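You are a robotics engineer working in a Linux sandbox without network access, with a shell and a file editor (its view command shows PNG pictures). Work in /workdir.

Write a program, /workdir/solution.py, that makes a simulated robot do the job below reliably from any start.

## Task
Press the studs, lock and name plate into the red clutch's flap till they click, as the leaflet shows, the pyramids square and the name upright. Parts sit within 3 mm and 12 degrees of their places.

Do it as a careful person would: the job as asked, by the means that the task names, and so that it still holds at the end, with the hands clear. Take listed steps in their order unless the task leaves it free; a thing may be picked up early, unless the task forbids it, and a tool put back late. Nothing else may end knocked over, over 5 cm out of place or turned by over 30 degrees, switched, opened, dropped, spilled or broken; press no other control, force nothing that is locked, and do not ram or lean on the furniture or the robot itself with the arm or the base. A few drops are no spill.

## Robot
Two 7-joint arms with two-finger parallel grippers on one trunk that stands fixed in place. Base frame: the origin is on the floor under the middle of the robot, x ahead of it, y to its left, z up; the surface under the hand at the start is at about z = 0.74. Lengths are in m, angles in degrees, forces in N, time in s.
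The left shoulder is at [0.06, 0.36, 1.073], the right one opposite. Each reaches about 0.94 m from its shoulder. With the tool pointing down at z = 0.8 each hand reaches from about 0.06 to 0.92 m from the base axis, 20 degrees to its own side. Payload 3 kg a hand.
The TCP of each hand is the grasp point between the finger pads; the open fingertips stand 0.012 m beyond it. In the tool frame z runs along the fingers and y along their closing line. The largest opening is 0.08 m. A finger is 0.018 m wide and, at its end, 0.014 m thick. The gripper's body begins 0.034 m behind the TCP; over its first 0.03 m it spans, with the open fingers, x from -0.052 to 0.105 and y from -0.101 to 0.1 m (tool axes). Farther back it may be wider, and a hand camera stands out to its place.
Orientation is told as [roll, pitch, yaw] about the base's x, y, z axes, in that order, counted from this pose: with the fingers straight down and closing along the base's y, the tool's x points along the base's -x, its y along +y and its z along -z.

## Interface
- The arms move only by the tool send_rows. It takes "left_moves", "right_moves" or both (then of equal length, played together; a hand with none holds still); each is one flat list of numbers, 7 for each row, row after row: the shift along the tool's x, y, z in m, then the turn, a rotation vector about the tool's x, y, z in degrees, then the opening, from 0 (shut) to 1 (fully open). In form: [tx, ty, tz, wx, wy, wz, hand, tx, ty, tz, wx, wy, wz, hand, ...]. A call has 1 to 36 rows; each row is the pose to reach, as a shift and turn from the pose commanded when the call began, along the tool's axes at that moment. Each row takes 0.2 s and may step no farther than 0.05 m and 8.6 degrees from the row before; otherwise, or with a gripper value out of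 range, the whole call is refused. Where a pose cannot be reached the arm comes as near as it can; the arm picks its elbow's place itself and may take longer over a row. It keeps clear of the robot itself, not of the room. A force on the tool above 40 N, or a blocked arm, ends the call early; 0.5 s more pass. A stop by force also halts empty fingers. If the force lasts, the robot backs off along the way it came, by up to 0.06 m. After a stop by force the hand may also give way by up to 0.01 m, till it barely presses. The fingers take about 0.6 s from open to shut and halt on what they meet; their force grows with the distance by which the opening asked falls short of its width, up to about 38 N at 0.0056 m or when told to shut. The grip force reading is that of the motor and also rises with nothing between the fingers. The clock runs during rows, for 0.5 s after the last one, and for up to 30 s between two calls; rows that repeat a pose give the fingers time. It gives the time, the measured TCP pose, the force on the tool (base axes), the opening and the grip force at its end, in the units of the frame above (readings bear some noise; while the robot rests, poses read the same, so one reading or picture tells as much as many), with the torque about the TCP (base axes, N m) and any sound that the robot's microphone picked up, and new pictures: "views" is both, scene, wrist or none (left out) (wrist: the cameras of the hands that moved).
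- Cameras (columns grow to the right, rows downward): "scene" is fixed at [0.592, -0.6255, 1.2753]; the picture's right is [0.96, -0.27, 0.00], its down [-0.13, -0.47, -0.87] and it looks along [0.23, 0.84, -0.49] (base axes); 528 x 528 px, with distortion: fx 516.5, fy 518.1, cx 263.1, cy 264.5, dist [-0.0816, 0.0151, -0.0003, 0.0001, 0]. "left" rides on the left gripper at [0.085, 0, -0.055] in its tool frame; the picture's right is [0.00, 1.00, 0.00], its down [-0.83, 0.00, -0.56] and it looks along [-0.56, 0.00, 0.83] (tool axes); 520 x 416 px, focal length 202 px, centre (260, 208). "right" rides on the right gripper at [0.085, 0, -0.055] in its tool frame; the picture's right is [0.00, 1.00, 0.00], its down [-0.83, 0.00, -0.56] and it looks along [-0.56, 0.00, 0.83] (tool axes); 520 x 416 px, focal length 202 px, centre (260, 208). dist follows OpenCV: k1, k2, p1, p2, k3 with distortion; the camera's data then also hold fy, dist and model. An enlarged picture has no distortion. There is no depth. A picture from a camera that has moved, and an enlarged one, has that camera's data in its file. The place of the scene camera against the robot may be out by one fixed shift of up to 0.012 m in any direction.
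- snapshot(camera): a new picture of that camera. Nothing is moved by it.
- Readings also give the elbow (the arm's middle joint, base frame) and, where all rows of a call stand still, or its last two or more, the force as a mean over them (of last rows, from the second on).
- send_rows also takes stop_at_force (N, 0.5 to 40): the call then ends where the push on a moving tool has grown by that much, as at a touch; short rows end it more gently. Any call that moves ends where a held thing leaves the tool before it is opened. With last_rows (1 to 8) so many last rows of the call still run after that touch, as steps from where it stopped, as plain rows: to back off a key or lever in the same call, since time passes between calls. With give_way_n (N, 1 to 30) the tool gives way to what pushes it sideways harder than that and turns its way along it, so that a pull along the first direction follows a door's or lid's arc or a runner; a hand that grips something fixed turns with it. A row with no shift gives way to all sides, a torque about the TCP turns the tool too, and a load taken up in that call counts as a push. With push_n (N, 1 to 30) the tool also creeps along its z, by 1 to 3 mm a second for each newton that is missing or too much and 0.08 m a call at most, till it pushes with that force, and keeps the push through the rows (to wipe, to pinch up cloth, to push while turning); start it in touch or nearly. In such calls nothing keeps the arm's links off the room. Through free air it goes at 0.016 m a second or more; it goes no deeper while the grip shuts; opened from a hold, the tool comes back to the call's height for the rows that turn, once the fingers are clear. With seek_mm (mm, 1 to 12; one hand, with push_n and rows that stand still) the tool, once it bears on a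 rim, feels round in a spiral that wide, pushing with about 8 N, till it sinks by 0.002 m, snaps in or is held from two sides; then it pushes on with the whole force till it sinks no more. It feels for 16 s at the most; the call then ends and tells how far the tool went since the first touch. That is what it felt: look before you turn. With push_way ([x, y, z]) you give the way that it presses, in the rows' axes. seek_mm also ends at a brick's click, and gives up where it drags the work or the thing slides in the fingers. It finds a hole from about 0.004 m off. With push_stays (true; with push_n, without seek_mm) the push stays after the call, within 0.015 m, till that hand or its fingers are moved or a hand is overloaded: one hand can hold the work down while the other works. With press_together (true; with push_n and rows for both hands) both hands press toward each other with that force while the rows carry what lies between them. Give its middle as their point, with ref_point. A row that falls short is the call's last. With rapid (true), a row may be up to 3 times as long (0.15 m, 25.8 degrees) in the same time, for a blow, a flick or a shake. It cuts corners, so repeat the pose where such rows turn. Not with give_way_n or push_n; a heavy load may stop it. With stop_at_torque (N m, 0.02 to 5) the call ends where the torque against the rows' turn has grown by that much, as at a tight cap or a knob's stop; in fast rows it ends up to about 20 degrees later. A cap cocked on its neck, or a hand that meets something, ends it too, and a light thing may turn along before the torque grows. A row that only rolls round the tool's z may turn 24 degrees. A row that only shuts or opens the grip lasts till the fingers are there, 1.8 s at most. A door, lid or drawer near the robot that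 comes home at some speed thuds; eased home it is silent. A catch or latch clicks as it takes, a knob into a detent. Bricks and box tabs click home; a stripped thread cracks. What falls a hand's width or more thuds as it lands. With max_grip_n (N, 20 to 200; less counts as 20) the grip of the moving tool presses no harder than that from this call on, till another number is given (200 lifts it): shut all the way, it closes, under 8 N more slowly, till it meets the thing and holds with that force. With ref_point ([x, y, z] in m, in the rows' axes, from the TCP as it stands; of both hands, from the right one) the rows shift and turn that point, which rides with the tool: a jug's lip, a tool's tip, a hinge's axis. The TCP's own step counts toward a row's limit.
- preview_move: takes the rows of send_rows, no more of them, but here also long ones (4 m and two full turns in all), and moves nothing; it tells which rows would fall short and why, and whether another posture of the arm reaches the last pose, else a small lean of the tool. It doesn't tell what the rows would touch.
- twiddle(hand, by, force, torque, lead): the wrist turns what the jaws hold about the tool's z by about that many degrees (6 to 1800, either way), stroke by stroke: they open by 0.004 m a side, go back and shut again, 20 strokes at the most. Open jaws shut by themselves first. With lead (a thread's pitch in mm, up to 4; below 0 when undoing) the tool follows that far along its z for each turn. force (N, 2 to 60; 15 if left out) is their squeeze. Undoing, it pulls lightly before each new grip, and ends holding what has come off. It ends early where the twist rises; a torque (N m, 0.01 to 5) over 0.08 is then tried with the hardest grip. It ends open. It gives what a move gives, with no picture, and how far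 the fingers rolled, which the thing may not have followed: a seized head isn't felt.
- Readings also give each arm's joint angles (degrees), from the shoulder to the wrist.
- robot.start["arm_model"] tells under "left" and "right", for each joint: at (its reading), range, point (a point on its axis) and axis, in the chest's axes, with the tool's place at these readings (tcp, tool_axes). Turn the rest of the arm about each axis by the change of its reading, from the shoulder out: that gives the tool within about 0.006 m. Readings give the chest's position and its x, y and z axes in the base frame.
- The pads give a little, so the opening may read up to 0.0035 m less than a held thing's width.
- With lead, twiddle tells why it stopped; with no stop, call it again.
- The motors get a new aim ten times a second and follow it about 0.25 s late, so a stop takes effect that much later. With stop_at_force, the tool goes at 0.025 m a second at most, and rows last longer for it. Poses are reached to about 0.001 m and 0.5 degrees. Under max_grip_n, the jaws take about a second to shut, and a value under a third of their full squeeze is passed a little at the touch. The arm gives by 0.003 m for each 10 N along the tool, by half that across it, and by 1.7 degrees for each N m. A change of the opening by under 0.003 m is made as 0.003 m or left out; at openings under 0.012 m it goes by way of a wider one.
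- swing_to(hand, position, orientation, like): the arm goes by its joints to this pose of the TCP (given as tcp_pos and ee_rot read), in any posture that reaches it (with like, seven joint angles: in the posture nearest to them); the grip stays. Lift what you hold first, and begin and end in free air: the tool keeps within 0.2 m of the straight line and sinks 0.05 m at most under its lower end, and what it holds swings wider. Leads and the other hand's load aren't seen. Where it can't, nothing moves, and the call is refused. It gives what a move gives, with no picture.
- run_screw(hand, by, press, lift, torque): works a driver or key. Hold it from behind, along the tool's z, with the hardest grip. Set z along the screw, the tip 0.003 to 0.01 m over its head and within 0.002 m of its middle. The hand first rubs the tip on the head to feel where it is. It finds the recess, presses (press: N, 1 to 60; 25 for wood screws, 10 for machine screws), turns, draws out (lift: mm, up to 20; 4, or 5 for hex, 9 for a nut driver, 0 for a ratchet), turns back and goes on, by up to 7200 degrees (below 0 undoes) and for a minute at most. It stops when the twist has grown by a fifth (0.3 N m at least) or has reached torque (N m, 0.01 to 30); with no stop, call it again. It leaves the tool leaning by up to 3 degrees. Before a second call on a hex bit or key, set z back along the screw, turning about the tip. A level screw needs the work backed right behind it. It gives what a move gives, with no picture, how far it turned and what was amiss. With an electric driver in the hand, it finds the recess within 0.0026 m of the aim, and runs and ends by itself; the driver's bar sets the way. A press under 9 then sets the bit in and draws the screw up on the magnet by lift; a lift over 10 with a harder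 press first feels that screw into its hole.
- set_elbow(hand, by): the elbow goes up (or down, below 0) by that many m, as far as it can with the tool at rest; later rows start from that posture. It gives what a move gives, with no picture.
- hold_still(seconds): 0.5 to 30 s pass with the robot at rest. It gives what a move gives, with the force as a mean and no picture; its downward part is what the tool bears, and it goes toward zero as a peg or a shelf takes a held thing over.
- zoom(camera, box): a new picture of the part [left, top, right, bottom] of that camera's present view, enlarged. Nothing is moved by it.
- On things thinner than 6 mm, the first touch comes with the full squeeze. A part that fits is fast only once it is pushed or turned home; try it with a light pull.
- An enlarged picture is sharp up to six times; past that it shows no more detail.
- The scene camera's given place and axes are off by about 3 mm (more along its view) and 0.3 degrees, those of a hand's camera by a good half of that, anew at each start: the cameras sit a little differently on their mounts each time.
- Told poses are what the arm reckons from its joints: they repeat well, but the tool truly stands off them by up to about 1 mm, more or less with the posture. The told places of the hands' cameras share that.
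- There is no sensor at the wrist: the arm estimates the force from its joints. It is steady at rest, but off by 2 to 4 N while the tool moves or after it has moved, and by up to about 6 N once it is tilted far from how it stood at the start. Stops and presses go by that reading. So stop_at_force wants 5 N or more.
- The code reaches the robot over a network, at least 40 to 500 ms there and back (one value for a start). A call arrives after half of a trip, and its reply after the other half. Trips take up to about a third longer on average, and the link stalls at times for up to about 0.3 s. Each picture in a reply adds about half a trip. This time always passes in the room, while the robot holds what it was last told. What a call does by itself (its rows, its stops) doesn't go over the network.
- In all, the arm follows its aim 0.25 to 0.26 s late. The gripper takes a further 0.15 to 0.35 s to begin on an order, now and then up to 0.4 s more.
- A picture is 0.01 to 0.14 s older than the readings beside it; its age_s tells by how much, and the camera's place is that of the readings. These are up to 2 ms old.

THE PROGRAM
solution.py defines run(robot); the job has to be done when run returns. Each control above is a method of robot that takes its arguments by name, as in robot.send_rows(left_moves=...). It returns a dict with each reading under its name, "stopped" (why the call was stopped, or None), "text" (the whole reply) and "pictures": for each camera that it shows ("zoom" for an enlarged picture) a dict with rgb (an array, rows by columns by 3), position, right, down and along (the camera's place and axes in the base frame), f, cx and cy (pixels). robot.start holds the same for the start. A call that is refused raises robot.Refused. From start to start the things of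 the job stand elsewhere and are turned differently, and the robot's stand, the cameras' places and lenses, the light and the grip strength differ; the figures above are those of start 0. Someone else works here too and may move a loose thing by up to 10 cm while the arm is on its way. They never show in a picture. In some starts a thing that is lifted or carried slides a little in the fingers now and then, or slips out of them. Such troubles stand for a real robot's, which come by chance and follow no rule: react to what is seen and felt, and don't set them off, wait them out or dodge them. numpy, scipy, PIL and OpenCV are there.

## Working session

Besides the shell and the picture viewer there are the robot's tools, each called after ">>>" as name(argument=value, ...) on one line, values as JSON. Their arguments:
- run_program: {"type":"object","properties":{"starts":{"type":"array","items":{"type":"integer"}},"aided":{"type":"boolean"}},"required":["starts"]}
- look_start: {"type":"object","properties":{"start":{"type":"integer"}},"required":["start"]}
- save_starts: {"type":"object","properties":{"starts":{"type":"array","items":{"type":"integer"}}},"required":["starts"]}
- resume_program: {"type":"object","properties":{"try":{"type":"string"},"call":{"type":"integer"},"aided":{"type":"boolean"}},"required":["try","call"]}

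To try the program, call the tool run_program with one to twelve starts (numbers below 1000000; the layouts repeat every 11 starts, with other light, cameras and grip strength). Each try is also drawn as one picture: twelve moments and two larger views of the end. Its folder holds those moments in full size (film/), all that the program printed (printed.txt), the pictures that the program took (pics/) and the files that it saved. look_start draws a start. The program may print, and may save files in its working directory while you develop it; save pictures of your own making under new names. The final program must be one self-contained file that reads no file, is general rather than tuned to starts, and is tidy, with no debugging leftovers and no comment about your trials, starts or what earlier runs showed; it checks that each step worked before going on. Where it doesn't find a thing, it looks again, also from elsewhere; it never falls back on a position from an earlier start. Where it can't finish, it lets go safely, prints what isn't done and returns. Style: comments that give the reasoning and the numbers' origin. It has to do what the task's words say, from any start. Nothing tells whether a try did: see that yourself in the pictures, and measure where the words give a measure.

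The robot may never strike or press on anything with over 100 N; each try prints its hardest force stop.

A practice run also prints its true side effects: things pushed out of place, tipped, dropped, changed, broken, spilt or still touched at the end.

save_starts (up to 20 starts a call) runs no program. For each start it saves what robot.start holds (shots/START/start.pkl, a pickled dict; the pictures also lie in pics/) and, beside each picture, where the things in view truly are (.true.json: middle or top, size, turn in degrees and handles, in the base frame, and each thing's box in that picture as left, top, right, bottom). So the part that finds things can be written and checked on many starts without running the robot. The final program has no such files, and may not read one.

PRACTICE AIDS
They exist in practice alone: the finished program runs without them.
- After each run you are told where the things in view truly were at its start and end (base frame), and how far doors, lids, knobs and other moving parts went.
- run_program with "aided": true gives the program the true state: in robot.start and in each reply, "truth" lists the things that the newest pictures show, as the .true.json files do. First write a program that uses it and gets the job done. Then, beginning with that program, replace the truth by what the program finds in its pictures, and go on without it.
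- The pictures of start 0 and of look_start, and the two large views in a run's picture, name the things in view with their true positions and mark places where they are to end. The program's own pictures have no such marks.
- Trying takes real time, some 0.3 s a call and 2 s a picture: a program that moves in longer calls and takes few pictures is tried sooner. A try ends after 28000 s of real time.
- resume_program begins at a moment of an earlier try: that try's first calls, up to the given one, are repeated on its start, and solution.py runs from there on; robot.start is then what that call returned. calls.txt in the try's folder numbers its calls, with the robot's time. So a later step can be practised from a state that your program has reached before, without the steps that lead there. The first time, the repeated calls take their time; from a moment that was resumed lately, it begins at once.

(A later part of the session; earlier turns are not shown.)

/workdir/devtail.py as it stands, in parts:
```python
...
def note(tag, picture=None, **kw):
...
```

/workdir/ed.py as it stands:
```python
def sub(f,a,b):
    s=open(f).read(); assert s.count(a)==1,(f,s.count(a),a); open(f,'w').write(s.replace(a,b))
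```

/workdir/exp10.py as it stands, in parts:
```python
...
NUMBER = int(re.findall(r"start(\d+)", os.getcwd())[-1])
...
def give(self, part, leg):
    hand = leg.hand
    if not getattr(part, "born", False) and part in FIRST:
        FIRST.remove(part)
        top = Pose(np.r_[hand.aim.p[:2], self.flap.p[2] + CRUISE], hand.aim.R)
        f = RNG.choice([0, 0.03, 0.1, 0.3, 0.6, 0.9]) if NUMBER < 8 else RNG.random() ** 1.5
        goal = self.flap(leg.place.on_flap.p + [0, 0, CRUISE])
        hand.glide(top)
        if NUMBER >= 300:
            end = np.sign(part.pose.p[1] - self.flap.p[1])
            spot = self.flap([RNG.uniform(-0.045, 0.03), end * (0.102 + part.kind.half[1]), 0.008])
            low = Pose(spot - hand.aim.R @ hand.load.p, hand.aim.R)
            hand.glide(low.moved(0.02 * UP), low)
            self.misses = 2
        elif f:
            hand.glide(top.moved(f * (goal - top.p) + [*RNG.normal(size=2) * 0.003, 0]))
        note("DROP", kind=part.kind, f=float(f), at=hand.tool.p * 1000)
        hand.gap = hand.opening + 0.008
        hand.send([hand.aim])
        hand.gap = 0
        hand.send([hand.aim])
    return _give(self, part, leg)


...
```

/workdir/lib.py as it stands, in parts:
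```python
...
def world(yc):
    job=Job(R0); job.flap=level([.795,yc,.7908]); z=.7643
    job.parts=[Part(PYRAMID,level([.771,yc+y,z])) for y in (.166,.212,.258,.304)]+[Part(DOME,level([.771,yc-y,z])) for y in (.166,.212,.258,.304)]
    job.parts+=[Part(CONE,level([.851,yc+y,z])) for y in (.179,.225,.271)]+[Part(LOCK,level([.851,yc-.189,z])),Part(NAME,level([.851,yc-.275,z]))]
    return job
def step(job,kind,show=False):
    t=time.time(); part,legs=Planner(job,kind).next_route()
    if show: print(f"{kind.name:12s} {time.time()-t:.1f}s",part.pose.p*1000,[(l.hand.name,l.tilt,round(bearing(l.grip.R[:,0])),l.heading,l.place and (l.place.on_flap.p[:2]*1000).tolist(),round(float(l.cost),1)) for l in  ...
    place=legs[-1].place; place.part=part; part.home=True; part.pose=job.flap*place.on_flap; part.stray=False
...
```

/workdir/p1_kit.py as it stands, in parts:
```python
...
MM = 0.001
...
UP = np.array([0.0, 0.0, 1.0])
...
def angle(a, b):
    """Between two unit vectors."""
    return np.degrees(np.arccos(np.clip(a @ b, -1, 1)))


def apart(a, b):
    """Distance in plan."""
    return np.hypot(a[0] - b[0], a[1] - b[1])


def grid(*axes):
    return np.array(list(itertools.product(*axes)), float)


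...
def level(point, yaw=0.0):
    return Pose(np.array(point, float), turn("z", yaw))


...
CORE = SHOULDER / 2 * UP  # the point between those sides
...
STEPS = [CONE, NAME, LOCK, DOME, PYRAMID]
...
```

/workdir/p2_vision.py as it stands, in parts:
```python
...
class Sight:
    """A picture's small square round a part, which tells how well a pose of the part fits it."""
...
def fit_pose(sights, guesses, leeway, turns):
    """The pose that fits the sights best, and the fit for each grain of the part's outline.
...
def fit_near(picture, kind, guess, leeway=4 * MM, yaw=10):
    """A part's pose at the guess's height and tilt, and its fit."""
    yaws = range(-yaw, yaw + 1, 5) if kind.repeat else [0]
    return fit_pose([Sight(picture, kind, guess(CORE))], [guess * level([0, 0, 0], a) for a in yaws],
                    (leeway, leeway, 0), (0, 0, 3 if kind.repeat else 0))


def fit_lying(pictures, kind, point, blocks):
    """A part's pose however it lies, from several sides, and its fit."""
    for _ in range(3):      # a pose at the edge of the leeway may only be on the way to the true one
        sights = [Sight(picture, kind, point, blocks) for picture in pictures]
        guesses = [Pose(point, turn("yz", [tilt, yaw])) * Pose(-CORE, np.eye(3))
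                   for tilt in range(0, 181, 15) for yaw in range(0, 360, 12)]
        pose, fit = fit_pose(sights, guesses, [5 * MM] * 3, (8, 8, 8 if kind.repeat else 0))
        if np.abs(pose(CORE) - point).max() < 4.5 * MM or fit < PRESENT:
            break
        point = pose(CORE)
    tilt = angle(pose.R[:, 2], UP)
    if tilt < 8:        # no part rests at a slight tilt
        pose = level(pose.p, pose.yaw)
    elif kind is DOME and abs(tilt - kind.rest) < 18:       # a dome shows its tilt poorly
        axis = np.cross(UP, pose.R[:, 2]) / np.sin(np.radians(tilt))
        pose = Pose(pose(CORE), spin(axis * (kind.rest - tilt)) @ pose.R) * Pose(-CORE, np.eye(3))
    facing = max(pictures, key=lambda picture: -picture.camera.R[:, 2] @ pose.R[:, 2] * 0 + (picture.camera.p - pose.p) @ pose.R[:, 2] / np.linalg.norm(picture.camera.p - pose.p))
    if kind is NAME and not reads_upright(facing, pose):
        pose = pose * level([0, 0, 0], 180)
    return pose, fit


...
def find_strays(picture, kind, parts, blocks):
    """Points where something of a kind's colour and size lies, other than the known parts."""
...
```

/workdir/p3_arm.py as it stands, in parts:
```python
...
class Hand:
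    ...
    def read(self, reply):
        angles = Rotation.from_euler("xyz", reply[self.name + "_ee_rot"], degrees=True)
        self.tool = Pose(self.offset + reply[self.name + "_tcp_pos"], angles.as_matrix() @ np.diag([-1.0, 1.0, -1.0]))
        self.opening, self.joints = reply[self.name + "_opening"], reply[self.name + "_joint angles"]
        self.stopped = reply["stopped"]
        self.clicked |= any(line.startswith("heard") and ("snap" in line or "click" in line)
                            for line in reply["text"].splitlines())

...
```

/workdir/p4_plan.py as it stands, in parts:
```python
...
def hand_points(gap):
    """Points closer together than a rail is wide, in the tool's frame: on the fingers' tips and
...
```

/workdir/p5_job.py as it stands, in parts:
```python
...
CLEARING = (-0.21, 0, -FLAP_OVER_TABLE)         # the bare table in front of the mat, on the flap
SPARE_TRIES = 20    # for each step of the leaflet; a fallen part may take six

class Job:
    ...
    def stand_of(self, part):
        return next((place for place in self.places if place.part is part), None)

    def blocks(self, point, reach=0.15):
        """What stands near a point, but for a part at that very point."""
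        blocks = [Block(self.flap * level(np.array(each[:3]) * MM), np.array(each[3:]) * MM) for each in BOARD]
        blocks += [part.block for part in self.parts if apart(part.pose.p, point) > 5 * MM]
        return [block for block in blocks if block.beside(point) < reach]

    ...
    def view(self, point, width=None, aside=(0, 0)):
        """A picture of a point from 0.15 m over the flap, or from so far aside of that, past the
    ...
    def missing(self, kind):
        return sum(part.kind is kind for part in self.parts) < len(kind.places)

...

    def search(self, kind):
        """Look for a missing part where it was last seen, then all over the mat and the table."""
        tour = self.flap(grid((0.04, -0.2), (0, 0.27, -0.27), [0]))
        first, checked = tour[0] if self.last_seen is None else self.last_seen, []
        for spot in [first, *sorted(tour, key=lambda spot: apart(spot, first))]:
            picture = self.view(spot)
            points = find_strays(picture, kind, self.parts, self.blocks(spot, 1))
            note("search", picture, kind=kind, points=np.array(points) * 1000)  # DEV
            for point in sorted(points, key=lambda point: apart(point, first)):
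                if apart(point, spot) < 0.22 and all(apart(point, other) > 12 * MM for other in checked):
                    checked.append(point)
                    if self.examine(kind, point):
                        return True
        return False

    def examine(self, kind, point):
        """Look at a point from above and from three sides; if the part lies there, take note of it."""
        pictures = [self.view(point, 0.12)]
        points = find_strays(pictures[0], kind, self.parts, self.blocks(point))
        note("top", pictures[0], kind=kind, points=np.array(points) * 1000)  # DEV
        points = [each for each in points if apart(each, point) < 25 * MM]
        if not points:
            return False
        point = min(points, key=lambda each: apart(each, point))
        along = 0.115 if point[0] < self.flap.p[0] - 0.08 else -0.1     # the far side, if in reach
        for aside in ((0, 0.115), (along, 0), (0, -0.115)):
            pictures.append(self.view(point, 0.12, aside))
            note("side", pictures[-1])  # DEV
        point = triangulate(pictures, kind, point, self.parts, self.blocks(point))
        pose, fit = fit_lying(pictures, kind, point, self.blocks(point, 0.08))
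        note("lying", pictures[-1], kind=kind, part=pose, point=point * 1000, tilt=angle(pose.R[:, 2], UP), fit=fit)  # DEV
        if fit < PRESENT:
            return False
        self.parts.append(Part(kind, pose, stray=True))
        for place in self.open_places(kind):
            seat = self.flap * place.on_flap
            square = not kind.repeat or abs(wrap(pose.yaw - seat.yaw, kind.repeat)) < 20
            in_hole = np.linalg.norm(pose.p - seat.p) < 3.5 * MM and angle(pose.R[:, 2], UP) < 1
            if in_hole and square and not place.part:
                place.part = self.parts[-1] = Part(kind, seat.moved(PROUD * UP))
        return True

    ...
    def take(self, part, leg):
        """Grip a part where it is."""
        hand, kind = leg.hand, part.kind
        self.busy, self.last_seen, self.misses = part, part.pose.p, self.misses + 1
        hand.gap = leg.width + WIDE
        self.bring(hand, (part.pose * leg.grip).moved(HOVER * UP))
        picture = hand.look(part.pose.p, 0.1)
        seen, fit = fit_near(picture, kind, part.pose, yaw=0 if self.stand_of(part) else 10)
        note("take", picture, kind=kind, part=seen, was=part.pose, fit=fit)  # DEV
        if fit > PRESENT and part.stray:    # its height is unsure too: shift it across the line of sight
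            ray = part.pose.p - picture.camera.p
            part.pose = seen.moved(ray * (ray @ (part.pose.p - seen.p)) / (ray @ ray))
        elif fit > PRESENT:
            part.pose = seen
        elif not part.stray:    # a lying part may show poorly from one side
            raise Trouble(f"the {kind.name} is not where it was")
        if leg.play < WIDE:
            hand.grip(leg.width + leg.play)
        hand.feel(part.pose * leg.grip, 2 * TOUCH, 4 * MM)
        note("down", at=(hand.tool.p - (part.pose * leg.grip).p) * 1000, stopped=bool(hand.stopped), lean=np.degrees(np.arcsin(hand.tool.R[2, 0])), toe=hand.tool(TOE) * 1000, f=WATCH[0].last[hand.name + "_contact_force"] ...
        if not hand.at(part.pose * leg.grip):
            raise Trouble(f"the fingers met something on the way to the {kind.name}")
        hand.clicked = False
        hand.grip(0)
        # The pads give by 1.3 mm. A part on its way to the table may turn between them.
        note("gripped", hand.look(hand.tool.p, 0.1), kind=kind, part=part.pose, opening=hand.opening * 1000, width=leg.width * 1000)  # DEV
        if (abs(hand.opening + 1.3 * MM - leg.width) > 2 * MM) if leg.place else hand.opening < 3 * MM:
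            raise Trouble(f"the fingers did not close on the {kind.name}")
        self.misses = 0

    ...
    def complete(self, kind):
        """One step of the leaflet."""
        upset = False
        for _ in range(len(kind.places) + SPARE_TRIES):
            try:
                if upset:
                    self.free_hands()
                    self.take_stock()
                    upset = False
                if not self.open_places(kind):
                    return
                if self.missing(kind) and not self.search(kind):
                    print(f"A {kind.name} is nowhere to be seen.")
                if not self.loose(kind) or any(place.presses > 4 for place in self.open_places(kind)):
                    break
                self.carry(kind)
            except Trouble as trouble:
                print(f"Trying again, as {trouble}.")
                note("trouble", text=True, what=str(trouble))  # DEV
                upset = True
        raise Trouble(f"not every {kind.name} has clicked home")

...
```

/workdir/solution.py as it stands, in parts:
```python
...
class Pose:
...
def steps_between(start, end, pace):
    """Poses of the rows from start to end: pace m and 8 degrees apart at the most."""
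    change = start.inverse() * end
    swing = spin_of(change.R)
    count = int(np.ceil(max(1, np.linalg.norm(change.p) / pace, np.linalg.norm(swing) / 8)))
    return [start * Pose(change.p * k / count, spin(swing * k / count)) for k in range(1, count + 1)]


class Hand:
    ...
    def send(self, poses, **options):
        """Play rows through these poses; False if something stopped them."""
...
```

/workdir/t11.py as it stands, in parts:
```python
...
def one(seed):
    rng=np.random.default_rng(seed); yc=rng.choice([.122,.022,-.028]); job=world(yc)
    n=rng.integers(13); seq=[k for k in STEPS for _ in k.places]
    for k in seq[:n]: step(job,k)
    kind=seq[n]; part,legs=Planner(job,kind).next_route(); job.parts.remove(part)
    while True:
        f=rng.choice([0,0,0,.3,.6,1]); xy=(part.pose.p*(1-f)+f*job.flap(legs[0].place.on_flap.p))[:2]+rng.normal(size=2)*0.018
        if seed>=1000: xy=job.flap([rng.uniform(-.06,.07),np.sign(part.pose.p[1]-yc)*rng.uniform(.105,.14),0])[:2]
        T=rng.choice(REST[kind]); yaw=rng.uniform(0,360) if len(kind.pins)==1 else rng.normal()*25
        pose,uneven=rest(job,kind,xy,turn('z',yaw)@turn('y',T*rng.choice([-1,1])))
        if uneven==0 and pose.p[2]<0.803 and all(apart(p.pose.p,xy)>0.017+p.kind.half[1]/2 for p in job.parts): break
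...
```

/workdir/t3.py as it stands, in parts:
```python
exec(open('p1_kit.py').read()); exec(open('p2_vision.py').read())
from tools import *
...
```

```bash
cd /workdir && (OMP_NUM_THREADS=1 python3 t21.py 'runs/03[0-9]_start*/log.pkl' name,cone,pyra,dome > t21.out 2>&1 &) ; sleep 5; python3 - <<'E'
from ed import sub
sub('p5_job.py','''        seen, fit = fit_near(picture, kind, part.pose, yaw=0 if self.stand_of(part) else 10)
''','''        seen, fit = fit_near(picture, kind, part.pose, yaw=0 if part.stray or self.stand_of(part) else 10)
''')
sub('p2_vision.py','''    yaws = range(-yaw, yaw + 1, 5) if kind.repeat else [0]
    return fit_pose([Sight(picture, kind, guess(CORE))], [guess * level([0, 0, 0], a) for a in yaws],
                    (leeway, leeway, 0), (0, 0, 3 if kind.repeat else 0))
''','''    turns = kind.repeat and angle(guess.R[:, 2], UP) < 1    # one picture can't better a tilted part's turn
    guesses = [guess * level([0, 0, 0], a) for a in (range(-yaw, yaw + 1, 5) if turns else [0])]
    return fit_pose([Sight(picture, kind, guess(CORE))], guesses, (leeway, leeway, 0), (0, 0, 3 if turns else 0))
''')
sub('p5_job.py','''yaw=0 if part.stray or self.stand_of(part) else 10''','''yaw=0 if self.stand_of(part) else 10''')
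sub('p2_vision.py','''    facing = max(pictures, key=lambda picture: -picture.camera.R[:, 2] @ pose.R[:, 2] * 0 + (picture.camera.p - pose.p) @ pose.R[:, 2] / np.linalg.norm(picture.camera.p - pose.p))
''','''    facing = max(pictures, key=lambda picture: picture.camera.p @ pose.R[:, 2])
''')
sub('p5_job.py','''        """Look for a missing part where it was last seen, then all over the mat and the table."""
        tour = self.flap(grid((0.04, -0.2), (0, 0.27, -0.27), [0]))
        first, checked = tour[0] if self.last_seen is None else self.last_seen, []
        for spot in [first, *sorted(tour, key=lambda spot: apart(spot, first))]:
            picture = self.view(spot)
            points = find_strays(picture, kind, self.parts, self.blocks(spot, 1))
            note("search", picture, kind=kind, points=np.array(points) * 1000)  # DEV
            for point in sorted(points, key=lambda point: apart(point, first)):
                if apart(point, spot) < 0.22 and all(apart(point, other) > 12 * MM for other in checked):
                    checked.append(point)
                    if self.examine(kind, point):
                        return True
        return False
''','''        """Look for a missing part where it was last seen, then all over the mat and the table."""
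        tour = self.flap(grid((0.04, -0.2), (0, 0.27, -0.27), [0]))
        first, checked = tour[0] if self.last_seen is None else self.last_seen, []
        for spot in [first, *sorted(tour, key=lambda spot: apart(spot, first))]:
            picture = self.view(spot, aside=aside)
            points = find_strays(picture, kind, self.parts, self.blocks(spot, 1))
            note("search", picture, kind=kind, points=np.array(points) * 1000)  # DEV
            for point in sorted(points, key=lambda point: apart(point, first)):
                if apart(point, spot) < 0.22 and all(apart(point, other) > 12 * MM for other in checked):
                    checked.append(point)
                    if self.examine(kind, point, aside):
                        return True
        return False
''')
sub('p5_job.py','''    def search(self, kind):''','''    def search(self, kind, aside):''')
sub('p5_job.py','''    def examine(self, kind, point):''','''    def examine(self, kind, point, aside):''')
sub('p5_job.py','''        pictures = [self.view(point, 0.12)]
''','''        pictures = [self.view(point, 0.12, aside)]
''')
sub('p5_job.py','''        for aside in ((0, 0.115), (along, 0), (0, -0.115)):
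            pictures.append(self.view(point, 0.12, aside))
''','''        for side in ((0, 0.115), (along, 0), (0, -0.115)):
            pictures.append(self.view(point, 0.12, side))
''')
sub('p5_job.py','''                if self.missing(kind) and not self.search(kind):
''','''                if self.missing(kind) and not any(self.search(kind, aside) for aside in VIEWS):
''')
sub('p5_job.py','''SPARE_TRIES = 20''','''VIEWS = ((0, 0), (-0.04, 0.05), (-0.04, -0.05))  # a search from aside shows what glare or a wall hid
SPARE_TRIES = 20''')
E
sleep 560; cat t21.out
```

```text
147
```

```bash
cd /workdir && grep -l "seek" runs/0[23]*/log.txt | wc -l; grep -h -E "seek|touch2" runs/0[23]*/log.txt | cut -c1-120 | tail -30; cat runs/0[123]*/printed.txt | grep -E "Trying|Stopped|can't|nowhere|look right" | sed -E 's/\[.*\]//' | sort | uniq -c | sort -rn | head -40; sleep 400; cat t21.out
```

```text
6
[102] 186.9 seek at=[-1.6 -1.2  1.3]
[120] 204.1 touch2 at=[ 0.8 -0.   4.1] stopped=True
[64] 110.1 touch2 at=[ 0.  -0.1  3.7] stopped=True
[78] 152.9 touch2 at=[ 0.6 -0.4  3.7] stopped=True
[116] 209.8 touch2 at=[-0.   0.   3.8] stopped=True
[189] 333.6 touch2 at=[0.6 0.1 3.6] stopped=True
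[143] 253.7 touch2 at=[ 0.2 -0.7  4.5] stopped=True
[228] 414.9 touch2 at=[ 0.3 -0.7  3.1] stopped=True
[79] 147.4 touch2 at=[0.9 0.4 6.1] stopped=True
[80] 155.3 seek at=[3.1 2.2 5.8]
[85] 161.1 touch2 at=[-0.   0.6  9.8] stopped=True
[86] 178.3 seek at=[-2.3 -6.8  4.6]
[133] 263.3 touch2 at=[-0.4 -0.1  9. ] stopped=True
[134] 273.0 seek at=[ 2.5 -2.7  4.4]
[220] 458.9 touch2 at=[ 0.4 -0.   5.4] stopped=True
[221] 476.3 seek at=[-2.2  3.9  2.4]
[249] 530.2 touch2 at=[-0.3  0.   4.6] stopped=True
[222] 484.3 touch2 at=[0.6 0.1 2.6] stopped=True
[211] 383.5 touch2 at=[-0.3  0.2  3.1] stopped=True
[629] 1381.8 touch2 at=[1.3 0.  3. ] stopped=True
[706] 1501.7 touch2 at=[0.6 0.1 5.7] stopped=True
[707] 1518.9 seek at=[ 6.4 -1.3  4.9]
[713] 1526.7 touch2 at=[ 0.6 -0.1  4.1] stopped=True
[201] 404.9 touch2 at=[0.1 0.1 1.3] stopped=True
[350] 692.0 touch2 at=[-0.2 -0.1  3.3] stopped=True
[496] 885.9 touch2 at=[0.5 0.1 5.5] stopped=True
[497] 894.6 seek at=[1.9 0.7 4.1]
[288] 520.4 touch2 at=[-0.1  0.2  3.8] stopped=True
[131] 277.4 touch2 at=[ 0.2 -0.2  0.2] stopped=True
[223] 343.9 touch2 at=[-0.2  0.4  1.3] stopped=True
     70 Trying again, as the part slipped out of the left hand.
     64 Trying again, as the part slipped out of the right hand.
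     29 Trying again, as the right hand does not get to .
     24 Trying again, as the fingers can't get at the turn lock.
     21 Trying again, as the fingers can't get at the dome stud.
     16 Trying again, as the fingers met something on the way to the name plate.
     15 Trying again, as the fingers did not close on the turn lock.
     11 Trying again, as the fingers met something on the way to the turn lock.
      4 Trying again, as the fingers met something on the way to the dome stud.
      4 Stopped, as not every turn lock has clicked home.
      3 Trying again, as the fingers did not close on the name plate.
      3 A cone stud is nowhere to be seen.
      2 Trying again, as the pyramid stud did not click.
      2 Trying again, as the fingers did not close on the dome stud.
      2 Trying again, as the cone stud did not click.
      2 The fingers can't get at the turn lock at .
      2 The fingers can't get at the dome stud at .
      2 A name plate is nowhere to be seen.
      1 Trying again, as the pyramid stud is not where it was.
      1 Trying again, as the fingers did not close on the pyramid stud.
      1 Trying again, as the fingers did not close on the cone stud.
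      1 Trying again, as the dome stud did not click.
      1 Stopped, as not every name plate has clicked home.
      1 A dome stud is nowhere to be seen.
147
cone stud 22 tilt [0.8 2.9 3.7] old [ 1.1  3.  44. ] ez [0.4 0.9 1. ] old [0.4 0.9 1. ] settled [0.4 0.8 0.9] t [6.6 7.1 7.2]
name plate 27 tilt [1.7 3.1 3.6] old [ 1.5  4.9 13.7] ez [0.4 0.9 1.2] old [0.7 1.7 2.9] settled [0.4 0.7 2. ] t [15.3 29.6 46.5]
dome stud 46 tilt [0.8 1.8 3.6] old [0.8 1.7 3.6] ez [0.5 1.1 1.5] old [0.5 1.1 1.5] settled [0.5 0.9 1.1] t [ 6.8  7.6 14.6]
pyramid stud 52 tilt [0.6 1.6 8.4] old [ 0.6  2.1 94.1] ez [0.4 0.7 1.5] old [0.4 0.7 1.3] settled [0.3 0.7 1.4] t [ 6.8  7.4 14.5]
```

```bash
cd /workdir && cat > t24.py <<'E'
exec(open('lib.py').read())
print(len(hand_points(.02)))
for yc in (.122,.022,-.028):
    job=world(yc)
    for k in STEPS:
        for _ in k.places: step(job,k,True)
E
OMP_NUM_THREADS=1 python3 t24.py > a.txt & (cd old/ctx5 && cp ../../lib.py ../../t24.py ../../tools.py . && ln -sfn ../../shots shots && OMP_NUM_THREADS=1 python3 t24.py > ../../b.txt); wait; diff <(sed -E 's/ [0-9.]+s / /' a.txt) <(sed -E 's/ [0-9.]+s / /' b.txt); awk '{s+=$3} END {print s}' a.txt;  awk '{s+=$3} END {print s}' b.txt; cut -c1-170 a.txt | head -14
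```

```text
1c1
< 858
---
> 450
8c8
< dome stud    [771.  -44.  764.3] [('left', 20, -35, 35, [31.0, 47.0], 7.5)]
---
> dome stud    [771.  -44.  764.3] [('left', 20, -25, 35, [31.0, 47.0], 7.5)]
10.2
7.4
858
cone stud    0.5s [851.  301.  764.3] [('left', 20, -5, -20, [0.0, -63.5], 6.0)]
cone stud    0.3s [851.  347.  764.3] [('left', 20, 0, -20, [0.0, 0.0], 6.0)]
cone stud    0.1s [851.  393.  764.3] [('left', 20, 0, -15, [0.0, 63.5], 6.0)]
name plate   0.0s [ 851.  -153.   764.3] [('right', 26, 0, 0, [-31.0, 0.0], 10.8), ('left', 20, 0, 0, [31.0, 0.0], 6.4)]
turn lock    0.0s [851.  -67.  764.3] [('right', 26, 0, 0, [-31.0, 0.0], 11.0)]
dome stud    0.8s [771.  -90.  764.3] [('left', 20, -30, 40, [-31.0, 47.0], 7.8)]
dome stud    0.6s [771.  -44.  764.3] [('left', 20, -35, 35, [31.0, 47.0], 7.5)]
dome stud    0.4s [ 771.  -182.   764.3] [('right', 20, 15, 65, [-31.0, -47.0], 6.7), ('left', 20, -40, -35, [31.0, -47.0], 6.3)]
dome stud    0.2s [ 771.  -136.   764.3] [('right', 20, 15, 65, [-31.0, -47.0], 6.7)]
pyramid stud 0.1s [771.  380.  764.3] [('left', 20, 0, 0, [-31.0, -80.0], 8.4)]
pyramid stud 0.1s [771.  334.  764.3] [('left', 20, 0, 0, [31.0, -80.0], 8.3)]
pyramid stud 0.0s [771.  426.  764.3] [('left', 20, 0, 0, [-31.0, 80.0], 8.1)]
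pyramid stud 0.0s [771.  288.  764.3] [('left', 20, 0, 0, [31.0, 80.0], 8.1)]
```

```bash
cd /workdir && sed -i 's/    n=rng.integers(13); seq/    n=rng.integers(13) if seed%1000<500 else rng.integers(3,5); seq/' t11.py && OMP_NUM_THREADS=1 timeout 570 python3 t11.py 500 520 2>&1 | cut -c1-330
```

```text
500 yc 0.022 turn lock    at [   6.  -122.9  -27.1] tilt 90 yaw 24: [r out 134 -22>22 roll 0 x,d [-6.   4.5] left 58 c19.1] -> l out -22 off 14 legs 1 OK (4s)
501 yc -0.028 turn lock    at [-22.3 -53.1  11.9] tilt 90 yaw -44: [r out 247 -22>36 roll 0 x,d [-3.   4.5] left 32 c3.6] -> l out -1 off 7 legs 1 OK (0s)
502 yc 0.122 name plate   at [  -5.  -150.8  -31. ] tilt 90 yaw -3: [r out 174 -32>50 roll 0 x,d [0.5 3.6] left 34 c18.7] [l out 88 40>12 roll -9 x,d [-0.   4.5] left 10 c10.3] -> l out 160 off 20 legs 1 OK (2s)
503 yc 0.122 name plate   at [  18.9 -276.8  -33. ] tilt 0 yaw 9: -> r out 6 off 26 legs 2 OK (0s)
504 yc -0.028 name plate   at [  84.3 -294.3  -33. ] tilt 0 yaw 10: -> r out -8 off 20 legs 1 OK (0s)
505 yc -0.028 turn lock    at [  41.7 -144.   -33.3] tilt 27 yaw -24: [r out 59 20>16 roll 0 x,d [-3.   4.5] left 31 c8.4] -> r out 48 off 7 legs 1 OK (1s)
506 yc 0.022 name plate   at [  31.4 -209.8  -31. ] tilt 90 yaw -4: [r out 13 0>48 roll 0 x,d [6.  4.5] left 42 c6.8] -> l out -3 off 20 legs 1 OK (0s)
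507 yc -0.028 name plate   at [  81.8 -232.1  -33. ] tilt 0 yaw -5: -> r out 12 off 20 legs 1 OK (0s)
508 yc 0.022 turn lock    at [  17.1 -146.   -33.3] tilt 27 yaw -21: [r out 127 0>0 roll 0 x,d [-0.   4.5] left 27 c10.3] -> r out 160 off 7 legs 1 OK (1s)
509 yc -0.028 name plate   at [  81.6 -265.3  -33.9] tilt 40 yaw 18: [r out -10 30>-32 roll -0 x,d [-8.   1.1] left 22 c11.9] -> r out 69 off 17 legs 1 OK (1s)
510 yc 0.122 turn lock    at [  35.2 -182.9  -33.3] tilt 27 yaw -12: [r out 31 20>16 roll -0 x,d [2.7 3.7] left 31 c3.5] -> l out -5 off 7 legs 1 OK (0s)
511 yc -0.028 turn lock    at [  64.  -130.8  -33.3] tilt 27 yaw -15: [r out 124 -22>-22 roll 0 x,d [-2.6  3.4] left 27 c10.9] -> r out -25 off 7 legs 1 OK (1s)
512 yc 0.022 name plate   at [24.4 17.4  5. ] tilt 180 yaw 1: [l out 23 20>50 roll -0 x,d [-7.1  1.5] left 150 c15.3] [l out 73 -0>50 roll 0 x,d [-0.   2.1] left 130 c13.1] [l out 67 -11>36 roll 0 x,d [-3.   4.5] left 43 c3.3] -> l out 72 off 20 legs 1 OK (1s)
513 yc -0.028 name plate   at [ 15.3 -19.6   6. ] tilt 0 yaw -14: [r out 127 -11>-10 roll 0 x,d [-6.   4.5] left 1 c9.0] -> r out -21 off 20 legs 1 OK (1s)
514 yc -0.028 turn lock    at [-30.2 -12.3  11.9] tilt 90 yaw -6: [r out 29 0>50 roll 0 x,d [-0.   4.5] left 40 c5.8] -> l out -2 off 7 legs 1 OK (0s)
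515 yc 0.122 turn lock    at [  19.6 -124.9  -27.1] tilt 90 yaw 4: [r out 145 -22>-32 roll 0 x,d [-6.   4.5] left 84 c23.4] [l out 122 -32>26 roll -10 x,d [0.9 3.1] left 31 c5.7] -> l out 67 off 7 legs 1 OK (4s)
516 yc 0.122 name plate   at [-38.7  34.7   8. ] tilt 90 yaw 21: [l out 37 50>-32 roll 0 x,d [-1.7  3.1] left 8 c9.9] -> l out 70 off 20 legs 1 OK (0s)
517 yc 0.022 turn lock    at [  34.  -132.2  -27.1] tilt 90 yaw 47: [r out 133 -11>46 roll 0 x,d [3.  4.5] left 37 c11.8] -> l out -8 off 12 legs 1 OK (1s)
518 yc 0.122 name plate   at [  21.2 -174.1  -33.9] tilt 40 yaw -19: [r out 42 20>18 roll 0 x,d [-0.2  3.9] left 42 c2.9] -> l out -2 off 20 legs 1 OK (0s)
519 yc -0.028 name plate   at [  7.7 -21.3   5.1] tilt 40 yaw -22: [r out 243 -11>-8 roll -0 x,d [-3.   4.4] left 43 c7.1] -> r out 233 off 20 legs 1 OK (1s)
```

```bash
cd /workdir && python3 - <<'E'
from ed import sub
sub('exp10.py','''        hand.gap = hand.opening + 0.008
        hand.send([hand.aim])
''','''        hand.gap = hand.opening + 0.008
        if NUMBER < 300 and NUMBER // 4 % 2:
            hand.send(steps_between(hand.aim, Pose(goal, hand.aim.R), 0.03)[:4] + [])
        else:
            hand.send([hand.aim])
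''')
E
cat p[1-9]_*.py devtail.py exp10.py > solution.py; python3 -m py_compile solution.py
```

```text
(no output)
```

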